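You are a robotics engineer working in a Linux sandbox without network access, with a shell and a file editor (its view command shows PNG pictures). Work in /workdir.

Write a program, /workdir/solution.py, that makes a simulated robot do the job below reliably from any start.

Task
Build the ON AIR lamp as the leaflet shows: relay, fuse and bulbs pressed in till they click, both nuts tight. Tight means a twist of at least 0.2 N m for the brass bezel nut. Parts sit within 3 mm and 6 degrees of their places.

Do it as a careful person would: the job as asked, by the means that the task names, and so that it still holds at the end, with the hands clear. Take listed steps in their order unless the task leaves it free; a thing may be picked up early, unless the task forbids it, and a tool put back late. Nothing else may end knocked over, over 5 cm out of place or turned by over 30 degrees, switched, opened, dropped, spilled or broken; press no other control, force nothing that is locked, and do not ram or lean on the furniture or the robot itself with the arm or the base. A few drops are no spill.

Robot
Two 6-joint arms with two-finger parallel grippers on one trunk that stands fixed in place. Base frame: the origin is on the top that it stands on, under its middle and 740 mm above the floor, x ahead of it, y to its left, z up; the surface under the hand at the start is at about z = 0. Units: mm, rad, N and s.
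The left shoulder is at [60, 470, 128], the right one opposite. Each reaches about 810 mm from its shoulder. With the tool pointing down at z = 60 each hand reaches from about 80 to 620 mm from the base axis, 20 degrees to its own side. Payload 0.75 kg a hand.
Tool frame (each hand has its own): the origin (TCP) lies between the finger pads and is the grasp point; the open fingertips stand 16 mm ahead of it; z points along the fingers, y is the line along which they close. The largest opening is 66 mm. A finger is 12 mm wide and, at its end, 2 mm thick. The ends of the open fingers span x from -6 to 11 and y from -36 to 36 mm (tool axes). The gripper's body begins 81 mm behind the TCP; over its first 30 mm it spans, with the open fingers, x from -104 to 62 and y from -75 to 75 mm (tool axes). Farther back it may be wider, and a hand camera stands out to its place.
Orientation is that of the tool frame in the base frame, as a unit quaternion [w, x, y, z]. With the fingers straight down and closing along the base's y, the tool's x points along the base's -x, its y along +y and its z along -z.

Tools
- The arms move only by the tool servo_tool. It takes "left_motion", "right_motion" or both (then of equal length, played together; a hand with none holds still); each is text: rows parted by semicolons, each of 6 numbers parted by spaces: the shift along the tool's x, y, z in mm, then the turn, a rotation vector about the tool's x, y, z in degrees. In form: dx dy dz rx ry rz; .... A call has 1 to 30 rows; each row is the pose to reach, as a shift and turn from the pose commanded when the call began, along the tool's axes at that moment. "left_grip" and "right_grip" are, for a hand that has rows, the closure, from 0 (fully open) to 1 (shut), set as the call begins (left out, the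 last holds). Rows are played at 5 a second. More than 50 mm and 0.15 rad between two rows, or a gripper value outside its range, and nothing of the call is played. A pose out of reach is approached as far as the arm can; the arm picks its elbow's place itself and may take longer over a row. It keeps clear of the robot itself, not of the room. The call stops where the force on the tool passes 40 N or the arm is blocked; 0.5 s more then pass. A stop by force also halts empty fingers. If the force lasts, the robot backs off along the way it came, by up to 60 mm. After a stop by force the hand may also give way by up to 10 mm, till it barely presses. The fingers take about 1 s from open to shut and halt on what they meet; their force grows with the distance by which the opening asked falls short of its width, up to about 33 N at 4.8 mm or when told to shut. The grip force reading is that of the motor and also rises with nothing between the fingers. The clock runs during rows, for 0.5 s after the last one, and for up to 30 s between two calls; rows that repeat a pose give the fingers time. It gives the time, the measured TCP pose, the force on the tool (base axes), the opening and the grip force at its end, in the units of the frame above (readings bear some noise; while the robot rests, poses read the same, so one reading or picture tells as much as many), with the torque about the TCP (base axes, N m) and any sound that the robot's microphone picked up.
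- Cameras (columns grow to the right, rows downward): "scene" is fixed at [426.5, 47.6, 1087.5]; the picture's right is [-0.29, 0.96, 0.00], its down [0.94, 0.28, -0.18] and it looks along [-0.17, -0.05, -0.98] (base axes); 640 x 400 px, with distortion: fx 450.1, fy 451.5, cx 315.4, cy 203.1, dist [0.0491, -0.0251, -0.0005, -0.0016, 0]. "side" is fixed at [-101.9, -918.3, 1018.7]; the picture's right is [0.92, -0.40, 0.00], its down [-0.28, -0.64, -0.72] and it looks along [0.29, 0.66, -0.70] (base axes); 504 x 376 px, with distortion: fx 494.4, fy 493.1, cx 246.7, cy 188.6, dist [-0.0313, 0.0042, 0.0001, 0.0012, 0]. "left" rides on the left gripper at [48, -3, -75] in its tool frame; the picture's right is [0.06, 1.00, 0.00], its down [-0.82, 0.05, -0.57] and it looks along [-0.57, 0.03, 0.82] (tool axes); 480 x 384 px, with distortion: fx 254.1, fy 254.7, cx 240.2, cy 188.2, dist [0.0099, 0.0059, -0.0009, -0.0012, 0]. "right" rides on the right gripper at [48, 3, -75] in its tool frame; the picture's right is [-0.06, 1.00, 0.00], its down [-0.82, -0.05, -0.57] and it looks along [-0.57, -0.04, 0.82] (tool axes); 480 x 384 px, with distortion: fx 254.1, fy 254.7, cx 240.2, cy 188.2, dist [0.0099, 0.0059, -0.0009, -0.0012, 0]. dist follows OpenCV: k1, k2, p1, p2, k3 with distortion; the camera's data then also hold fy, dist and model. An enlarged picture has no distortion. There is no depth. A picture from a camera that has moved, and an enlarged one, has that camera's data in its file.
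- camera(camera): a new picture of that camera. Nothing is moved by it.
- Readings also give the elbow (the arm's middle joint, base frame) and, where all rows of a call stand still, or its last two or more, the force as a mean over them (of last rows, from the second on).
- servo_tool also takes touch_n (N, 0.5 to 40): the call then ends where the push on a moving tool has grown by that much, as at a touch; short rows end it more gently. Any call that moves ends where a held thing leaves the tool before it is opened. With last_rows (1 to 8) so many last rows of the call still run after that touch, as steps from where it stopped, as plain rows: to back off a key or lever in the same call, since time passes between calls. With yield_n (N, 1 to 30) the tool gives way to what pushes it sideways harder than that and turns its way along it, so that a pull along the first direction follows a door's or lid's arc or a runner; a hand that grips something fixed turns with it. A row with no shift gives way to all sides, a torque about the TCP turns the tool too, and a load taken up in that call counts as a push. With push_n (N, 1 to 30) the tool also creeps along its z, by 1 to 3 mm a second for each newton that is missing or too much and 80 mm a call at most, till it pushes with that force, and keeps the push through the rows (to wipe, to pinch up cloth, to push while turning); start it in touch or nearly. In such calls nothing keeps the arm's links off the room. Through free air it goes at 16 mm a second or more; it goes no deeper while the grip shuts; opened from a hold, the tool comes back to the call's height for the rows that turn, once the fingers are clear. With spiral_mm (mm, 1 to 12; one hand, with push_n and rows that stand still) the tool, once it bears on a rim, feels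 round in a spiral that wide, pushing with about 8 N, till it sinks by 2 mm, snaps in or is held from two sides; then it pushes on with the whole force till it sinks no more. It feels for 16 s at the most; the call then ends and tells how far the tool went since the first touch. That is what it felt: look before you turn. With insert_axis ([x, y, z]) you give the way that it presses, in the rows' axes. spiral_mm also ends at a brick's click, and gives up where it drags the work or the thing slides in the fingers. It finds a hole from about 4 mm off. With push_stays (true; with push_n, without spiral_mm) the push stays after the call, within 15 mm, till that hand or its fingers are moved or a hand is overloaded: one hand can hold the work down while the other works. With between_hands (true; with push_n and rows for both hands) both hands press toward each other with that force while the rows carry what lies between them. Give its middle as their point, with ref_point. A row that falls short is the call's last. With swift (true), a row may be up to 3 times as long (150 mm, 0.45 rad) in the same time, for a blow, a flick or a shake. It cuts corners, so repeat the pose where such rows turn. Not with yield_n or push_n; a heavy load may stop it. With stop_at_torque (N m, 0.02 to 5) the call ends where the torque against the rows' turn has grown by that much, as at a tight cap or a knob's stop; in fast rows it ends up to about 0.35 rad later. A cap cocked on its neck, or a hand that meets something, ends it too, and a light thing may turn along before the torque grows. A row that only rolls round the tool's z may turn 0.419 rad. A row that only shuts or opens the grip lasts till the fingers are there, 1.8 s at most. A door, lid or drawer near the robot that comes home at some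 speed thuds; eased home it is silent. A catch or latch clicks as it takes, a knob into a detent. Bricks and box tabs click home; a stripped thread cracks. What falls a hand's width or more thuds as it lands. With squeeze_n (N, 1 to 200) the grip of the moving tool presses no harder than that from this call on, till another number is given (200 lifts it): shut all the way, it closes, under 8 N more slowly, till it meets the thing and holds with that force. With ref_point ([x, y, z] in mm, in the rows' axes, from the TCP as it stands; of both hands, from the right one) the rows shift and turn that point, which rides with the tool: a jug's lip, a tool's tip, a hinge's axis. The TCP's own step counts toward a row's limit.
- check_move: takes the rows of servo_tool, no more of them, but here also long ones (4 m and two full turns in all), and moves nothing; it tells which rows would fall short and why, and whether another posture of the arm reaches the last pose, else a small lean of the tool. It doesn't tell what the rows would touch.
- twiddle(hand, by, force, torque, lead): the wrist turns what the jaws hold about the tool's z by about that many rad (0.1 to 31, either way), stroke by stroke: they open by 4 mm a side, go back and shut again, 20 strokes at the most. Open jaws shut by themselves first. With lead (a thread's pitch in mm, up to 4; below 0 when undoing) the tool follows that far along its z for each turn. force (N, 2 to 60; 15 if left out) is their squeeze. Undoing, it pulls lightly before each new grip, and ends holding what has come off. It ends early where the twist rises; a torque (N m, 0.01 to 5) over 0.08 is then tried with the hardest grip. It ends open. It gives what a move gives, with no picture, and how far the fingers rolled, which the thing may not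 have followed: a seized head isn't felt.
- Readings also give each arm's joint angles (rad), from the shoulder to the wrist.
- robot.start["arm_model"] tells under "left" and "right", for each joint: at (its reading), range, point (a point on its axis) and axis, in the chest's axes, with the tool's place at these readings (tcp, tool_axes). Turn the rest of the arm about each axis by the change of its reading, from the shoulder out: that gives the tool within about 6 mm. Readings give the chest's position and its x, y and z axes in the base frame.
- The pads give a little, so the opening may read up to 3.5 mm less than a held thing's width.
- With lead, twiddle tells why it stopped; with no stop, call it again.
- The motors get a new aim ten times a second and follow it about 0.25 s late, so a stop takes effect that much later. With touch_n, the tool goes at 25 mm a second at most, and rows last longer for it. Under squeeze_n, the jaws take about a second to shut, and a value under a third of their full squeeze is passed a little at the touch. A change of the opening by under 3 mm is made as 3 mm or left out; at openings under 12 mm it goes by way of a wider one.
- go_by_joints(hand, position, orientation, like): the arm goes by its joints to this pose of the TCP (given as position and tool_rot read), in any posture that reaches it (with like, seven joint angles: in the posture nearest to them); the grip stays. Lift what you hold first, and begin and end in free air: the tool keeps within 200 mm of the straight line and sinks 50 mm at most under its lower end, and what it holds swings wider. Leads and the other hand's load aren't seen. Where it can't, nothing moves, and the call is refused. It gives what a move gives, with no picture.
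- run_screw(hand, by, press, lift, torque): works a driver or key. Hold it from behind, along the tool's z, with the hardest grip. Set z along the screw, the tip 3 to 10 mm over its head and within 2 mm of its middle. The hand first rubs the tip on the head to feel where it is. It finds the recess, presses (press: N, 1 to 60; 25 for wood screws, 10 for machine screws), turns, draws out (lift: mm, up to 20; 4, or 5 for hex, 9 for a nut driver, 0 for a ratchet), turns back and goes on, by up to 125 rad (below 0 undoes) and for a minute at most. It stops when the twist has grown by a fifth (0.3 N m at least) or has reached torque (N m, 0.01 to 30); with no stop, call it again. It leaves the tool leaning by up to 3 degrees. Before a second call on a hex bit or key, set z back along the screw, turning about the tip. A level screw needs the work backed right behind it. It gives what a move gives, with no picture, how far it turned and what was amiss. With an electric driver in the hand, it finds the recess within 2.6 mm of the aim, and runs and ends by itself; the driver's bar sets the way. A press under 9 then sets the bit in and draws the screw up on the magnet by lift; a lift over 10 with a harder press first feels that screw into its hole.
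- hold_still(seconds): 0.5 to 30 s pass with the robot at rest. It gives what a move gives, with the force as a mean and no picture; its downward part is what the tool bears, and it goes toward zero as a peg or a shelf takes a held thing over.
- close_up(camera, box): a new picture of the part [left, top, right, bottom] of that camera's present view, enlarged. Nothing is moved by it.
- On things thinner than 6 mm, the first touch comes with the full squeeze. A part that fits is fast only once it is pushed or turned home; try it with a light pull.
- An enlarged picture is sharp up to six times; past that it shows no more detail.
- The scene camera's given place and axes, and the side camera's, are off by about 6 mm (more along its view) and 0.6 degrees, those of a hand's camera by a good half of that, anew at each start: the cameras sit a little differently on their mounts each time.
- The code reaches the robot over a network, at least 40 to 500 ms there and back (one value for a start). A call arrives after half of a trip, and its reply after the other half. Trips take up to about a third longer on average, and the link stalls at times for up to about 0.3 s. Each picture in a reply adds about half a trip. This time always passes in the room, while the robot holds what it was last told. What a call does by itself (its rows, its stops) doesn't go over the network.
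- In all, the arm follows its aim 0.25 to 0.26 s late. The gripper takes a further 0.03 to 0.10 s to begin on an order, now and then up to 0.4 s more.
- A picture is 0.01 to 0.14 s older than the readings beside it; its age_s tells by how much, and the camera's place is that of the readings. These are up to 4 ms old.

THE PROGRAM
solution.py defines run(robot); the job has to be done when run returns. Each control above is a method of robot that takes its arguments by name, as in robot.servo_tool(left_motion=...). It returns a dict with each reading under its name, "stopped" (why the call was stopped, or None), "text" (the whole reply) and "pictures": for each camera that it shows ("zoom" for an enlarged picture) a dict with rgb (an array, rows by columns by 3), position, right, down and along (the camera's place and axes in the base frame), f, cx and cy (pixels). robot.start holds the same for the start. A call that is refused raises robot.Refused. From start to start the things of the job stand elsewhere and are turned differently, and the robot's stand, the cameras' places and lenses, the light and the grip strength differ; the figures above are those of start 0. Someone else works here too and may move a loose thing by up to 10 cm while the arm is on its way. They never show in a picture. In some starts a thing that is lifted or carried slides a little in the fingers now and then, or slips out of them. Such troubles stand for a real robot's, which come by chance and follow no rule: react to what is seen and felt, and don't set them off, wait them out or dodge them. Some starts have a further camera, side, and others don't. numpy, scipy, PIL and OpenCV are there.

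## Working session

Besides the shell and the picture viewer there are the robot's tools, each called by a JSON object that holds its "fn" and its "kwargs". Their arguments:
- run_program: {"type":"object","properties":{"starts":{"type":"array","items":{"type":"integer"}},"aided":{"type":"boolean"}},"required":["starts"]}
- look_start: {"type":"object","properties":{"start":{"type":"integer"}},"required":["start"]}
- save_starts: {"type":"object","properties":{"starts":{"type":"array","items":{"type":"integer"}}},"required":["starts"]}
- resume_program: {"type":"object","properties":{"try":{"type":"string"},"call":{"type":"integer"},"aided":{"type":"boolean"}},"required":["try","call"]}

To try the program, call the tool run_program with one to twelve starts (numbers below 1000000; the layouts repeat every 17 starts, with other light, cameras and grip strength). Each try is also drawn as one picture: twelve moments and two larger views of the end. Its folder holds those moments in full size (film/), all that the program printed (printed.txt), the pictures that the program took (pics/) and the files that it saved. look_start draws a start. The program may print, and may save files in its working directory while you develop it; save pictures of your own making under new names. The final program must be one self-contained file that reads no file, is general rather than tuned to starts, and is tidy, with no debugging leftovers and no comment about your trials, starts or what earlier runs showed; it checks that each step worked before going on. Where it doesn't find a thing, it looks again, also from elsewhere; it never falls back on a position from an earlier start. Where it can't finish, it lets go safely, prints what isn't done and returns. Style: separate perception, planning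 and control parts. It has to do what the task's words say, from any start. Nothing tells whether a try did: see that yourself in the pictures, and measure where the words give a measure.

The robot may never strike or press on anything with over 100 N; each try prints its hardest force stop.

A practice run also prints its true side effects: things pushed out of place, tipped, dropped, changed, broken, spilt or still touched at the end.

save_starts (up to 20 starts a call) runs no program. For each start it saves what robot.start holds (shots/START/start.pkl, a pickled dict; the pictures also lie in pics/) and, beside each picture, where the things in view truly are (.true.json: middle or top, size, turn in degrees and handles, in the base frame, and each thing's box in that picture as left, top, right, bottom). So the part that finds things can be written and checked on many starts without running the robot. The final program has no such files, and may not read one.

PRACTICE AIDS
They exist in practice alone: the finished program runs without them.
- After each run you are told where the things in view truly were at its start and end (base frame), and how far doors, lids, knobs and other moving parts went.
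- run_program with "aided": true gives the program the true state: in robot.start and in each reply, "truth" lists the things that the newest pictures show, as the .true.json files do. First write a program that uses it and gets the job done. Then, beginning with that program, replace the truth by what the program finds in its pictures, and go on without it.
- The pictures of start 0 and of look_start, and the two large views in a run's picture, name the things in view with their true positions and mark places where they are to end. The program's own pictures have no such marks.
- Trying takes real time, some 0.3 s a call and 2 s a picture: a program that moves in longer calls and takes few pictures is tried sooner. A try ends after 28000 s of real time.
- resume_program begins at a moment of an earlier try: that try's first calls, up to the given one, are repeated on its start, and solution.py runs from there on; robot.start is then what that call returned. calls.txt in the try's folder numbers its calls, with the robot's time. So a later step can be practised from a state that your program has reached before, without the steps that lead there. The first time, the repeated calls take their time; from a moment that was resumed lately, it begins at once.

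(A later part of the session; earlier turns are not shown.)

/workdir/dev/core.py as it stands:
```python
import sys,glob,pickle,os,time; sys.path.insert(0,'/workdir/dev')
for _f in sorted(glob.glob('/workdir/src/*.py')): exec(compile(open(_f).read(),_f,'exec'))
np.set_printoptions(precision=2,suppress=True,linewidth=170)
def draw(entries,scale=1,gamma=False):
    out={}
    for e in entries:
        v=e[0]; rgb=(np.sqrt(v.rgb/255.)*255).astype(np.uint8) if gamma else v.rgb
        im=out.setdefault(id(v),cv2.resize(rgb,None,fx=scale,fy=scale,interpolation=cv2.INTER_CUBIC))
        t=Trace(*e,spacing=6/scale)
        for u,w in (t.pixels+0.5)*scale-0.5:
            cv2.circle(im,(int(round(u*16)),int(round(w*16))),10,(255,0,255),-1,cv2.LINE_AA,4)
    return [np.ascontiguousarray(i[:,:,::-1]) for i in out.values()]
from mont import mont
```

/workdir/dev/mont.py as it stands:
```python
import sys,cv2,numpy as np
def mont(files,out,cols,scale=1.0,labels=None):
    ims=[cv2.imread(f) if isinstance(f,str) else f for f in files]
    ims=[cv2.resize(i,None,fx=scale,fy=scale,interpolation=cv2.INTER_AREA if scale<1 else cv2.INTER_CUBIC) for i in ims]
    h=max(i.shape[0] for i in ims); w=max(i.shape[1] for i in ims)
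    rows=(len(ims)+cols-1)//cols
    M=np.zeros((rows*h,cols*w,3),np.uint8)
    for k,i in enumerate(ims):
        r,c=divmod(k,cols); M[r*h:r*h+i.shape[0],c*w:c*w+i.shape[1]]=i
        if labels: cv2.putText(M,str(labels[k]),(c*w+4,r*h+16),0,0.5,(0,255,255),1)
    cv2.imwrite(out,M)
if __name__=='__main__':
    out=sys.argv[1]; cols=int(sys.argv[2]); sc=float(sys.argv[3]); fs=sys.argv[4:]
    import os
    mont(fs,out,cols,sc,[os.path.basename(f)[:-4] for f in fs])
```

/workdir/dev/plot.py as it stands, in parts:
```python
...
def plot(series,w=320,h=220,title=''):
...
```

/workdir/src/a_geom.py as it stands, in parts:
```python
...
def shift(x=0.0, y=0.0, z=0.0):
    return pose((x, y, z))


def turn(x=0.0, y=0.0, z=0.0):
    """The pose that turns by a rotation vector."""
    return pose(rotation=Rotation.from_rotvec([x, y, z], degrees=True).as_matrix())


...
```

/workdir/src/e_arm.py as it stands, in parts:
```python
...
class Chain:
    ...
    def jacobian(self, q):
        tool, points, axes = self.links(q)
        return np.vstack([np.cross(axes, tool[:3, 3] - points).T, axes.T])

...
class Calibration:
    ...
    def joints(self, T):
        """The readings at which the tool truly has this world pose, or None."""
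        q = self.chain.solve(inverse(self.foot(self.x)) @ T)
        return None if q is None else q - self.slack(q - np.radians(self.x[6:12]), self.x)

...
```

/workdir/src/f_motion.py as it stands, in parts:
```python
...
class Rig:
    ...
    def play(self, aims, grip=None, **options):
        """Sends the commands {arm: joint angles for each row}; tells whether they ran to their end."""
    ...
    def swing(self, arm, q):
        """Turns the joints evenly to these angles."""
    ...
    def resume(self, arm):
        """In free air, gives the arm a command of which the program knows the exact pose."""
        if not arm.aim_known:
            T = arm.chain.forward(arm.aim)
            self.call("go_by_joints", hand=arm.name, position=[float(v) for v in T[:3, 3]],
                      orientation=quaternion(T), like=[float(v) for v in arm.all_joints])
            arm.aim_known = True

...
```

```bash
cd /workdir; grep -v "^left_\|^right_\|^chest\|^left joints\|^time_s" runs/009_start10/printed.txt | cut -c1-190 | head -48
```

```text
swing [ 0.04  0.56  2.11 -0.41 -0.25 -0.11]
  0.30/0.50 2.54/0.59 1.23/0.40 0.73/0.14 0.88/0.12 0.79/0.14 1.16/0.37 [ 0.15  0.03  0.15 -0.13 -0.23 -0.16]
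  1.06/0.19 1.42/0.24 1.13/0.32 1.31/0.28 0.66/0.25 0.43/0.25 1.79/0.30 [ 0.11 -0.2  -0.04 -0.01  0.07  0.35]
  2.09/0.46 0.99/0.31 1.01/0.35 0.29/0.22 1.03/0.22 1.13/0.19 0.61/0.18 [ 0.   -0.01  0.01  0.18  0.01  0.  ]
  1.18/0.16 0.70/0.40 1.19/0.32 0.23/0.49 1.52/0.19 1.87/0.17 0.97/0.27 [-0.02  0.3  -0.28 -0.02  0.22  0.09]
[ 0.01 -0.8  -0.51 -0.08  0.21  0.16] [0.15 0.68 0.46 0.15 0.2  0.19]
swing [ 0.45 -0.48 -2.47  0.2   0.29  0.06]
  1.53/0.47 2.58/0.36 2.91/0.32 1.31/0.16 1.13/0.23 0.39/0.19 0.88/0.26 [ 0.05 -0.01 -0.05  0.1  -0.09 -0.18]
  0.96/0.30 0.67/0.34 0.92/0.05 2.11/0.32 0.35/0.24 0.51/0.17 0.43/0.09 [-0.04  0.01 -0.01 -0.01 -0.09 -0.04]
  0.66/0.28 1.03/0.17 0.87/0.35 0.61/0.18 0.56/0.18 0.24/0.13 0.36/0.09 [-0.03 -0.   -0.05  0.1   0.03 -0.07]
  1.02/0.32 0.69/0.21 0.80/0.16 0.47/0.16 0.39/0.05 1.04/0.17 0.84/0.15 [-0.01 -0.01 -0.1   0.11 -0.01 -0.03]
[ 0.   -0.56 -0.69  0.07  0.03  0.12] [0.15 0.51 0.43 0.16 0.1  0.15]
swing [ 2.67  1.37  1.82  0.08 -0.42 -0.17]
  5.17/0.43 2.24/0.22 0.86/0.20 1.82/0.29 1.78/0.22 0.84/0.15 0.33/0.21 [ 0.01  0.11 -0.13 -0.07  0.11 -0.16]
  2.14/0.51 1.06/0.52 1.13/0.26 0.90/0.25 0.97/0.36 0.37/0.52 0.66/0.24 [-0.01 -0.    0.04  0.14 -0.12 -0.2 ]
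  1.09/0.09 0.97/0.41 0.93/0.34 1.19/0.37 0.94/0.37 1.58/0.41 1.55/0.41 [-0.06 -0.08 -0.03 -0.06 -0.37 -0.07]
  1.76/0.56 1.05/0.19 2.12/0.52 0.90/0.09 0.52/0.13 0.71/0.18 0.47/0.15 [ 0.04  0.01  0.02 -0.01  0.12 -0.04]
[-0.05 -1.04 -0.75 -0.15  0.1  -0.15] [0.12 0.59 0.41 0.16 0.18 0.11]
swing [-0.94 -1.03  1.15 -0.17 -0.1   0.01]
  1.18/0.45 0.97/0.25 1.59/0.18 0.75/0.13 0.69/0.21 1.10/0.28 0.52/0.09 [-0.01  0.03 -0.1  -0.01  0.   -0.06]
  0.61/0.11 0.60/0.10 1.66/0.19 0.75/0.14 0.89/0.15 1.38/0.28 1.72/0.17 [-0.01 -0.02  0.36  0.01 -0.51 -0.05]
  1.25/0.45 0.35/0.22 0.82/0.05 1.25/0.32 1.30/0.29 0.52/0.07 0.83/0.19 [ 0.03  0.01 -0.06 -0.   -0.13  0.05]
  2.88/0.19 2.75/0.16 1.01/0.21 0.93/0.21 0.98/0.22 0.80/0.22 1.08/0.23 [ 0.05  0.03 -0.03  0.2   0.07  0.11]
[ 0.01 -0.77 -0.68 -0.01  0.31 -0.03] [0.1  0.66 0.3  0.18 0.09 0.12]
swing [ 1.96 -0.65  3.02 -0.36 -0.33  0.24]
  1.56/0.38 6.64/0.39 3.52/0.53 1.69/0.07 6.26/0.36 5.88/0.39 2.64/0.50 [-0.   -0.35  0.18 -0.18 -0.22  0.21]
  7.56/0.60 3.75/0.25 2.44/0.18 1.29/0.30 6.59/0.50 3.20/0.40 3.39/0.72 [-0.09 -0.08  0.69  0.12  0.1  -0.05]
  2.34/0.16 1.02/0.15 0.39/0.38 3.16/0.24 0.32/0.22 1.85/0.21 5.40/0.69 [ 0.06  0.    0.98  0.02 -0.3  -0.07]
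  4.31/0.72 3.11/0.33 3.53/0.12 2.27/0.34 3.07/0.29 2.68/0.13 2.18/0.30 [ 0.02  0.48 -1.17  0.03  0.4  -0.04]
[-0.09 -0.49 -2.46 -0.01  1.13 -0.03] [0.15 0.87 0.47 0.07 0.21 0.12]
free [139.83 140.12  40.8 ] lag [ 0.04 -1.37 -0.91 -0.06  0.12 -0.22] tau [-0.23  1.29  0.54 -0.01 -0.39  0.04] F [ 0.8 -0.9 -4.6]
z1 [141.28 134.36  40.54] lag [ 0.01 -0.1  -0.2  -0.05 -0.16 -0.05] tau [-0.45 -0.87 -0.6  -0.13  0.14  0.03] F [1.2 0.2 3. ]
z2 [141.56 132.49  31.08] lag [-0.   -0.16  0.02 -0.06 -0.11 -0.06] tau [-0.03 -0.84 -1.18  0.06 -0.24  0.02] F [ 0.5 -2.   2.4]
z3 [141.57 132.07  21.13] lag [-0.06 -0.18  0.08  0.04 -0.21 -0.08] tau [-0.12 -1.11 -1.14  0.01 -0.11  0.02] F [ 0.6 -1.3  3.3]
z4 [141.49 132.1   17.29] lag [-0.07  0.73  0.31  0.03 -1.28 -0.08] tau [ 0.23 -8.16 -2.48  0.21  2.08 -0.04] F [-2.6  8.6 27.7]
z5 [141.48 132.18  17.2 ] lag [-0.09 -0.65 -0.53 -0.01  0.   -0.23] tau [-0.11 -1.32 -1.15  0.02 -0.13  0.01] F [ 0.5 -0.8  3.7]
stops so far: 1, the hardest at 48 N
stopped in row 2 (left hand): the force on the tool passed its limit at 48 N (the readings are from after the stop); the commanded pose is now the measured one
free [430.24 600.34  39.74] lag [ 0.23 -0.94 -0.01 -0.2  -0.11  0.1 ] tau [-0.21 -0.7  -2.15 -0.06 -0.99  0.01] F [5.3 2.4 0.9]
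z1 [430.81 599.94  35.  ] lag [ 0.19 -0.1  -0.19 -0.22  0.02  0.16] tau [-0.18 -1.26 -1.2  -0.07 -0.1   0.01] F [1.3 0.9 3.4]
z2 [431.33 600.31  24.82] lag [ 0.21 -0.15 -0.16 -0.21  0.12  0.16] tau [-0.21 -1.8  -1.67 -0.07 -0.23  0.02] F [1.7 1.1 4.5]
z3 [430.81 600.08  16.1 ] lag [ 0.2   0.05 -0.18 -0.2  -0.15  0.18] tau [-0.08 -2.51 -1.7   0.01  0.08  0.02] F [0.7 0.4 6.8]
z4 [430.71 600.19  15.63] lag [ 0.18  1.26  0.13 -0.11 -1.5   0.15] tau [ -0.48 -10.59  -3.35  -0.19   2.48   0.04] F [-9.4 -2.1 31.4]
z5 [430.74 600.03  16.17] lag [ 0.1  -0.93 -0.35 -0.2  -0.05  0.09] tau [ 0.19 -2.   -1.25  0.08  0.11  0.01] F [ 0.4 -0.4  5.5]
stops so far: 2, the hardest at 61 N
stopped in row 2 (left hand): the force on the tool passed its limit at 61 N (the readings are from after the stop); the commanded pose is now the measured one
```

```bash
cd /workdir; cat dev/plot.py; python3 - <<'E'
import pickle,numpy as np
np.set_printoptions(precision=2,suppress=True,linewidth=230)
D=pickle.load(open('runs/008_start14/j.pkl','rb'))
n=len(D)//3
for b in (0,1):
  E=D[b*n:(b+1)*n]
  for j in range(6):
    k=[i for i,e in enumerate(E) if e['tag']==j]
    q=np.degrees([E[i]['q'][j] for i in [k[0]-1]+k]); 
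    print(b,j,' '.join('%3d'%round(100*v) for v in np.diff(q)))
  k=[i for i,e in enumerate(E) if e['tag']==1]
  for j in (0,2,3,4,5):
    q=np.degrees([E[i]['q'][j] for i in [k[0]-1]+k]); 
    print('  during j1:',j,' '.join('%3d'%round(100*v) for v in np.diff(q)))
print(np.diff([e['t'] for e in D[:20]]))
E
```

```text
import cv2,numpy as np
def plot(series,w=320,h=220,title=''):
    im=np.full((h,w,3),255,np.uint8); X=np.concatenate([s[0] for s in series]); Y=np.concatenate([s[1] for s in series])
    x0,x1,y0,y1=X.min(),X.max()+1e-9,Y.min(),Y.max()+1e-9
    for (x,y),c in zip(series,[(200,0,0),(0,0,200),(0,150,0),(150,0,150),(0,150,150),(0,0,0)]):
        P=np.stack([35+(np.array(x)-x0)/(x1-x0)*(w-45),h-20-(np.array(y)-y0)/(y1-y0)*(h-40)],1).astype(np.int32)
        cv2.polylines(im,[P],False,c,1,cv2.LINE_AA)
        for p in P: cv2.circle(im,tuple(map(int,p)),2,c,-1)
    for t,p in ((f'{y1:.2f}',(0,22)),(f'{y0:.2f}',(0,h-20)),(f'{x0:.2f}',(30,h-5)),(f'{x1:.2f}',(w-45,h-5)),(title,(60,12))): cv2.putText(im,t,p,0,0.38,(0,0,0))
    return im
0 0  21  25  17  31  28  31   5  25  35   1 -44 -24 -10 -23 -23 -11 -51 -18 -10 -34 -24 -19 -19 -32 -23 -19 -23  -3  27  17  29  19   3  35  29  28
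0 1   0  -7   5  27  11  43  13  14   6  13  -5   4   1   2  -5   1 -31 -31 -36   0 -52  -7 -50   1 -38  -1 -47  -1   1  -5  -1  18  14   9  23  23
0 2   3  24  27  22  11   8  91  -7  27   0  -7 -20 -20 -16 -28 -45  -9 -35 -22 -32  -2 -51 -17 -42  -2 -35 -33  -9  13   1  42  -4  66  -2  34   4
0 3 -16  21  53  10  11  53   0  53   6   0 -16  -6 -27 -27 -16 -10 -80   6 -17 -34 -21 -22 -15 -59 -10 -17 -27   0   0  10  70   0   6  21  59   0
0 4   0  45   0  39  -2  34  55  -2  31   0 -14   0 -16 -40 -24   1 -37 -26 -19 -45   0 -29 -29 -58   0 -26 -28 -13  -1  41   1   7  53  43  37  -2
0 5  -1   8   0 109   1  18   0  18 117 -55   0 -44   2 -44 -25 -48   0 -32   0 -37 -15 -59   0 -56  11 -22 -38  -1  15  -8  80   7  -1  25  64  26
  during j1: 0   1  -2  -2   1   3  -1   5   0  -1  -2   4  11  -2  -2  -2   3  -1  -3   4   4   3  -3  -6   1   3   0  -3   3   2 -10   0   0  -3   3   2  -5
  during j1: 2   3  11  -9  -5   1 -16  25  -8   4  -8   7  -5  -4  -3   5  -6  -1  15 -16  -5   7   6   0  -5  -3  -3  10  -2  -1   6  -1 -11   4  -1  -2   2
  during j1: 3  -4  10   4  -1  -6   3  -5   4  -4   4  -1 -21   0   6   6  -6  -3   1   3  -6 -13   6  13   0  -3   0   3  -4  16  10   0   4  -2   0  -1   4
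  during j1: 4 -19   1  20   4  -2  14 -29   9 -26  11  24  16   3  -9 -10  16  -9 -10   1  16  -2  -9   4   4   0   4 -14 -12  -4   6   2   9   7  -8   5  -9
  during j1: 5   2  -5  -4   2   4 -13  18 -13  12  -3   5  18 -14  -4  -4   4   0 -15   3   5   7  -4 -10   1   4   0  -4   4  -2 -13   0  -1  -2   3   2  -6
1 0   6  22  41  29   5  19  52  30  11  -2  -8 -31 -47   0 -28 -24 -48 -20  -3 -24 -47 -26 -15 -32 -16 -10 -25   0  -2  16  46  26  31   4  35  16
1 1   1   3  17  12  38  35   8  25  27   0  -4   5  -3   1 -37 -19 -15 -26 -30 -27 -38  -9 -30 -22 -14 -45 -21  -9  -1   0   2  15  30   3  40  22
1 2  -3  16  21  24   7  39  20  32  20  -1  -2  -3 -26 -17 -30 -16 -22 -19 -35 -39 -12  -3 -20 -42 -34 -31  -5  -5   7  23   0  13  29  21  22  26
1 3   4  32  32   0  56   0   0  64   0   0   0 -36   0 -67   0 -40   0 -56   0 -24 -40 -12 -16 -36  -4 -52   0   0   0   0  68   0   0  40  48   0
1 4  14   0  47  19  37   9  56   2  60   0 -23 -35  -4 -45 -32 -21 -47  -2  -9 -42   2 -29 -36 -22 -23 -11 -56  15 -15   0  78   0  58   0   0  63
1 5   0  11   0  57   0   0  68   0  57   0 -25  -9 -57   0 -57   0 -45   0 -34 -12 -23   0 -57   0 -57  -4 -45 -12  11   0  69  -2   0  57  -1  68
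  during j1: 0   2   3  15   5   1  -4  -3   5   1   0  -1  -2  -5  -1   6   3  -4  -1   6   0  -2   2   1   5   0  -3  -1   5  -2   0  -6   1  -5   0   3   3
  during j1: 2  -1  -3   8  -6  -1   4  -6  10 -16   0   4  -5   1  -3  16  -4  -7  -1  11  -8   1   1   4  -2  -6  13 -12   3   1   0   3   3  -1   5  -7   6
  during j1: 3   0  -4   8  -8   0   0   4  -4  -4   0   0   4  11   0   0  -8   8   4 -12   4   0  -4   0  -8   8  -4   8  -8   0   0  12  -4  -4   0   4  -4
  during j1: 4   0 -11  -3   9   0  -3   9 -10  14   0   0  11  -2   2 -15   1   8   1 -13   9   0  -3 -10   3   6 -15  18 -16   0   0  -8   7  -3  -8  15  -3
  during j1: 5   2   5  11   8   1  -4  -4   7   2   0  -1  -4 -22  -1   6   7  -8  -3  11  -2  -2   4   1   8  -3  -1  -5   8  -2   0 -11  -9  -3   0   2   4
[0.7 0.8 0.8 0.8 1.  0.8 0.7 0.8 0.8 0.8 0.8 0.8 0.8 0.8 0.8 0.7 0.8 0.8 0.8]
```

```bash
cd /workdir; cat > solution.py <<'E'
import sys; sys.path.insert(0,'/workdir/dev')
from core import *
def run(robot):
    rig=Rig(robot,np.eye(4)); L,R=rig.arms
    for a in rig.arms: rig.resume(a)
    down=turn(y=180); log=[]
    for a in rig.arms: rig.swing(a,a.joints(shift(280,160*a.side,130)@down))
    for j in range(6):
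        for s in [1]*30+[-1]*40+[1]*10:
            rig.play({a:[a.aim+np.eye(6)[j]*np.radians(0.08)*s] for a in rig.arms})
            log.append([(j,a.aim.copy(),a.q.copy(),a.chain.jacobian(a.q).T@np.r_[a.force/1000,a.torque]) for a in rig.arms])
    pickle.dump(log,open('j.pkl','wb'))
E
```

```text
(no output)
```

{"fn": "run_program", "kwargs": {"starts": [10], "aided": true}}

```text
start 10: the program ran to its end; ended at 381 s after 484 calls; force stops 0; side effects: none; picture: runs/010_start10/film.png
truly, at the start (base frame, mm): white reflector grid middle [370.0, 35.0, 32.0], turned -90.0 degrees; red letter lens middle [187.0, -345.0, 21.0], turned -64.0 degrees; red letter lens middle [153.0, -179.0, 15.0], turned 142.0 degrees; red letter lens middle [283.0, 289.0, 21.0], turned -176.0 degrees; red letter lens middle [509.0, 445.0, 18.0], turned 139.0 degrees; red letter lens middle [157.0, 285.0, 16.0], turned 111.0 degrees; black lamp bezel middle [463.0, 35.0, 22.0], turned -90.0 degrees; blue tally relay middle [308.0, 473.0, 9.0], turned -178.0 degrees; orange fuse carrier middle [533.0, -363.0, 7.0], turned 60.0 degrees; push-in bulb middle [402.0, 334.0, 19.0], turned 65.0 degrees; push-in bulb middle [303.0, 424.0, 19.0], turned 12.0 degrees; push-in bulb middle [395.0, 476.0, 9.0], turned 110.0 degrees; push-in bulb middle [383.0, -263.0, 19.0], turned -31.0 degrees; push-in bulb middle [376.0, -157.0, 19.0], turned 81.0 degrees; brass bezel nut middle [377.0, -215.0, 17.0], turned 86.0 degrees; brass bezel nut middle [338.0, -256.0, 17.0], turned -96.0 degrees
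truly, at the end (base frame, mm): white reflector grid middle [370.0, 35.0, 32.0], turned -90.0 degrees; red letter lens middle [187.0, -345.0, 21.0], turned -64.0 degrees; red letter lens middle [153.0, -179.0, 15.0], turned 142.0 degrees; red letter lens middle [283.0, 289.0, 21.0], turned -176.0 degrees; red letter lens middle [509.0, 445.0, 18.0], turned 139.0 degrees; red letter lens middle [157.0, 285.0, 16.0], turned 111.0 degrees; black lamp bezel middle [463.0, 35.0, 22.0], turned -90.0 degrees; blue tally relay middle [308.0, 473.0, 9.0], turned -178.0 degrees; orange fuse carrier middle [533.0, -363.0, 7.0], turned 60.0 degrees; push-in bulb middle [402.0, 334.0, 19.0], turned 65.0 degrees; push-in bulb middle [303.0, 424.0, 19.0], turned 12.0 degrees; push-in bulb middle [395.0, 476.0, 9.0], turned 110.0 degrees; push-in bulb middle [383.0, -263.0, 19.0], turned -31.0 degrees; push-in bulb middle [376.0, -157.0, 19.0], turned 81.0 degrees; brass bezel nut middle [377.0, -215.0, 17.0], turned 86.0 degrees; brass bezel nut middle [338.0, -256.0, 17.0], turned -96.0 degrees
```

```bash
cd /workdir; python3 - <<'E'
import sys; sys.path.insert(0,'dev')
from plot import *; from mont import mont; import pickle,glob
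D=pickle.load(open(sorted(glob.glob('runs/*/j.pkl'))[-1],'rb')); ims=[]
for h in (0,1):
  for j in range(6):
    E=[d[h] for d in D if d[h][0]==j]; a=np.degrees([e[1][j] for e in E]); q=np.degrees([e[2][j] for e in E])
    ims.append(plot([(a-a[0],q-a[0])],330,260,f'h{h} j{j} q vs aim'))
mont(ims,'view/a.png',4)
E
```

```text
(no output)
```

View /workdir/view/a.png

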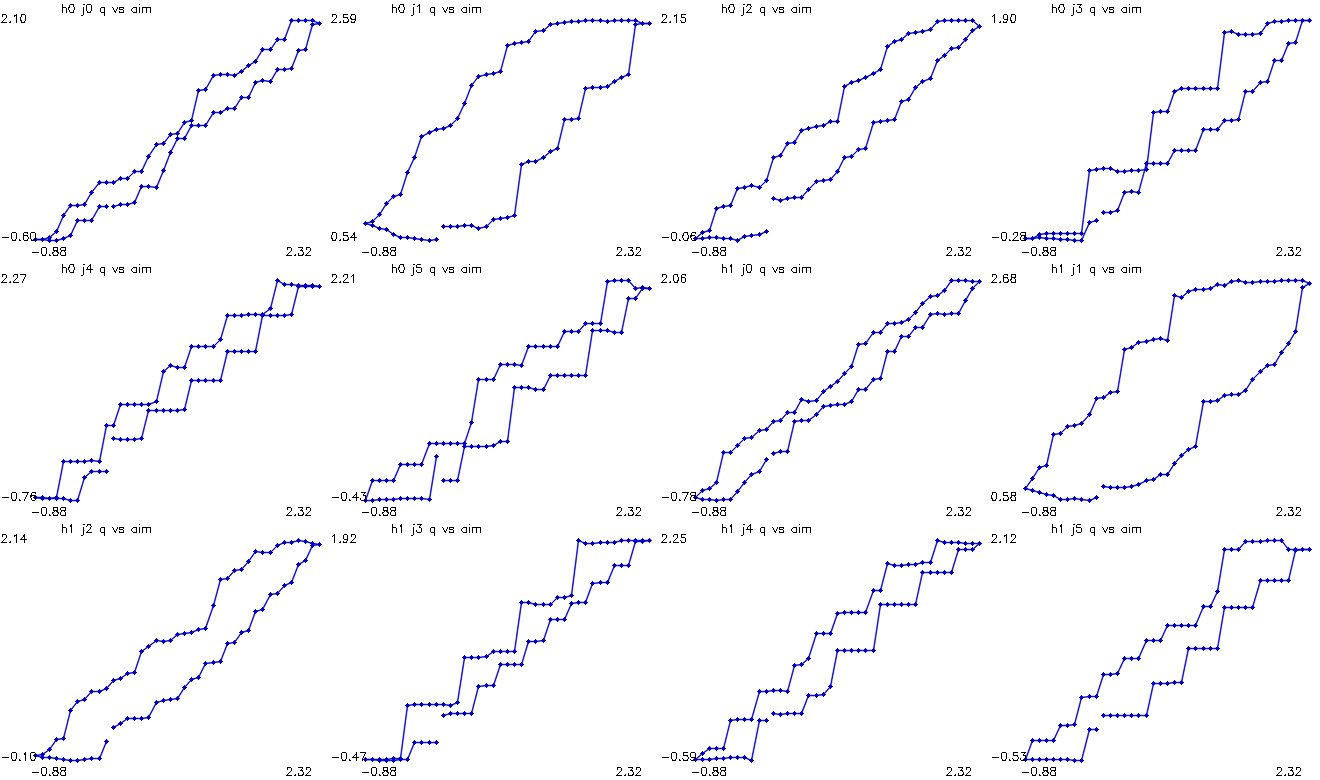

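```bash
cd /workdir; cat > solution.py <<'E'
import sys; sys.path.insert(0,'/workdir/dev')
from core import *
def run(robot):
    rig=Rig(robot,np.eye(4)); L,R=rig.arms
    for a in rig.arms: rig.resume(a)
    down=turn(y=180); rng=np.random.default_rng(1)
    for a in rig.arms: rig.swing(a,a.joints(shift(280,160*a.side,130)@down))
    a0={a:a.aim.copy() for a in rig.arms}
    band=np.array([.15,.6,.33,.18,.25,.2])
    def test(name,prof,jit):
        out=[]
        for k in range(12):
            d=rng.uniform(-jit,jit,6)
            rig.play({a:[a0[a]+np.radians(d+p) for p in prof] for a in rig.arms})
            out.append([np.degrees(a.aim-a.q) for a in rig.arms])
        out=np.array(out)[1:]; print(name,jit,'mean',out.mean(0)[0],'std',out.std(0)[0],out.std(0)[1])
    z=np.zeros(6)
    for jit in (0,0.3):
        for A in (0.6,1.5):
            b=-(2*band+A)
            test(f'step{A}',[b,b,z,z],jit)
            test(f'step-{A}',[-b,-b,z,z],jit)
            test(f'ramp{A}',[b,b,b*.6,b*.3,b*.1,z,z],jit)
        b=band+0.6
        test('dither',[b,-b,b*.8,-b*.7,b*.55,-b*.4,b*.25,z],jit)
        test('dither2',[b,b,-b*.8,-b*.8,b*.6,b*.6,-b*.4,-b*.4,z],jit)
E
```

```text
(no output)
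```

{"fn": "run_program", "kwargs": {"starts": [10], "aided": true}}

```text
start 10: the program ran to its end; ended at 345 s after 196 calls; force stops 0; side effects: none; picture: runs/011_start10/film.png
truly, at the start (base frame, mm): white reflector grid middle [370.0, 35.0, 32.0], turned -90.0 degrees; red letter lens middle [187.0, -345.0, 21.0], turned -64.0 degrees; red letter lens middle [153.0, -179.0, 15.0], turned 142.0 degrees; red letter lens middle [283.0, 289.0, 21.0], turned -176.0 degrees; red letter lens middle [509.0, 445.0, 18.0], turned 139.0 degrees; red letter lens middle [157.0, 285.0, 16.0], turned 111.0 degrees; black lamp bezel middle [463.0, 35.0, 22.0], turned -90.0 degrees; blue tally relay middle [308.0, 473.0, 9.0], turned -178.0 degrees; orange fuse carrier middle [533.0, -363.0, 7.0], turned 60.0 degrees; push-in bulb middle [402.0, 334.0, 19.0], turned 65.0 degrees; push-in bulb middle [303.0, 424.0, 19.0], turned 12.0 degrees; push-in bulb middle [395.0, 476.0, 9.0], turned 110.0 degrees; push-in bulb middle [383.0, -263.0, 19.0], turned -31.0 degrees; push-in bulb middle [376.0, -157.0, 19.0], turned 81.0 degrees; brass bezel nut middle [377.0, -215.0, 17.0], turned 86.0 degrees; brass bezel nut middle [338.0, -256.0, 17.0], turned -96.0 degrees
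truly, at the end (base frame, mm): white reflector grid middle [370.0, 35.0, 32.0], turned -90.0 degrees; red letter lens middle [187.0, -345.0, 21.0], turned -64.0 degrees; red letter lens middle [153.0, -179.0, 15.0], turned 142.0 degrees; red letter lens middle [283.0, 289.0, 21.0], turned -176.0 degrees; red letter lens middle [509.0, 445.0, 18.0], turned 139.0 degrees; red letter lens middle [157.0, 285.0, 16.0], turned 111.0 degrees; black lamp bezel middle [463.0, 35.0, 22.0], turned -90.0 degrees; blue tally relay middle [308.0, 473.0, 9.0], turned -178.0 degrees; orange fuse carrier middle [533.0, -363.0, 7.0], turned 60.0 degrees; push-in bulb middle [402.0, 334.0, 19.0], turned 65.0 degrees; push-in bulb middle [303.0, 424.0, 19.0], turned 12.0 degrees; push-in bulb middle [395.0, 476.0, 9.0], turned 110.0 degrees; push-in bulb middle [383.0, -263.0, 19.0], turned -31.0 degrees; push-in bulb middle [376.0, -157.0, 19.0], turned 81.0 degrees; brass bezel nut middle [377.0, -215.0, 17.0], turned 86.0 degrees; brass bezel nut middle [338.0, -256.0, 17.0], turned -96.0 degrees
step0.6 0 mean [ 0.12 -0.1  -0.11  0.09  0.17  0.04] std [0.05 0.1  0.12 0.11 0.11 0.08] [0.07 0.11 0.17 0.12 0.14 0.13]
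step-0.6 0 mean [-0.16 -1.49 -0.88 -0.14 -0.16 -0.13] std [0.09 0.04 0.13 0.12 0.12 0.2 ] [0.07 0.09 0.12 0.08 0.13 0.09]
ramp0.6 0 mean [ 0.14 -0.18 -0.11  0.06  0.15  0.12] std [0.07 0.09 0.06 0.13 0.15 0.14] [0.08 0.1  0.1  0.1  0.1  0.14]
step1.5 0 mean [ 0.09 -0.1  -0.16  0.04  0.23  0.11] std [0.07 0.08 0.12 0.11 0.17 0.07] [0.07 0.12 0.16 0.11 0.16 0.09]
step-1.5 0 mean [-0.08 -1.46 -0.87 -0.17 -0.27 -0.05] std [0.1  0.1  0.16 0.09 0.15 0.09] [0.1  0.17 0.18 0.11 0.1  0.11]
ramp1.5 0 mean [ 0.19 -0.13 -0.22  0.01  0.2   0.14] std [0.08 0.09 0.1  0.12 0.16 0.11] [0.07 0.09 0.15 0.13 0.13 0.1 ]
dither 0 mean [-0.   -0.84 -0.48 -0.09 -0.15 -0.02] std [0.06 0.04 0.06 0.07 0.13 0.11] [0.05 0.04 0.05 0.08 0.06 0.07]
dither2 0 mean [ 0.13 -0.79 -0.43 -0.04  0.14  0.16] std [0.09 0.07 0.11 0.05 0.12 0.17] [0.07 0.08 0.09 0.09 0.11 0.14]
step0.6 0.3 mean [ 0.15 -0.15 -0.11  0.11  0.18  0.23] std [0.08 0.14 0.14 0.07 0.12 0.17] [0.08 0.09 0.14 0.11 0.16 0.2 ]
step-0.6 0.3 mean [-0.2  -1.46 -0.89 -0.08 -0.23 -0.24] std [0.06 0.09 0.14 0.11 0.15 0.21] [0.1  0.12 0.13 0.12 0.1  0.13]
ramp0.6 0.3 mean [ 0.13 -0.13 -0.21  0.05  0.16  0.24] std [0.06 0.1  0.09 0.11 0.1  0.1 ] [0.07 0.08 0.09 0.09 0.07 0.13]
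step1.5 0.3 mean [ 0.14 -0.17 -0.09  0.1   0.26  0.24] std [0.11 0.19 0.21 0.11 0.2  0.17] [0.15 0.08 0.22 0.1  0.2  0.22]
step-1.5 0.3 mean [-0.15 -1.41 -0.96 -0.12 -0.21 -0.17] std [0.06 0.13 0.19 0.1  0.22 0.13] [0.06 0.15 0.12 0.1  0.08 0.09]
ramp1.5 0.3 mean [ 0.1  -0.15 -0.14  0.06  0.26  0.11] std [0.09 0.05 0.05 0.13 0.13 0.13] [0.05 0.14 0.15 0.07 0.11 0.15]
dither 0.3 mean [-0.   -0.81 -0.48 -0.03 -0.08  0.01] std [0.1  0.06 0.09 0.07 0.12 0.13] [0.06 0.09 0.08 0.06 0.1  0.07]
dither2 0.3 mean [ 0.15 -0.78 -0.41 -0.03  0.19  0.17] std [0.04 0.09 0.08 0.06 0.13 0.13] [0.1  0.08 0.09 0.09 0.08 0.19]
```

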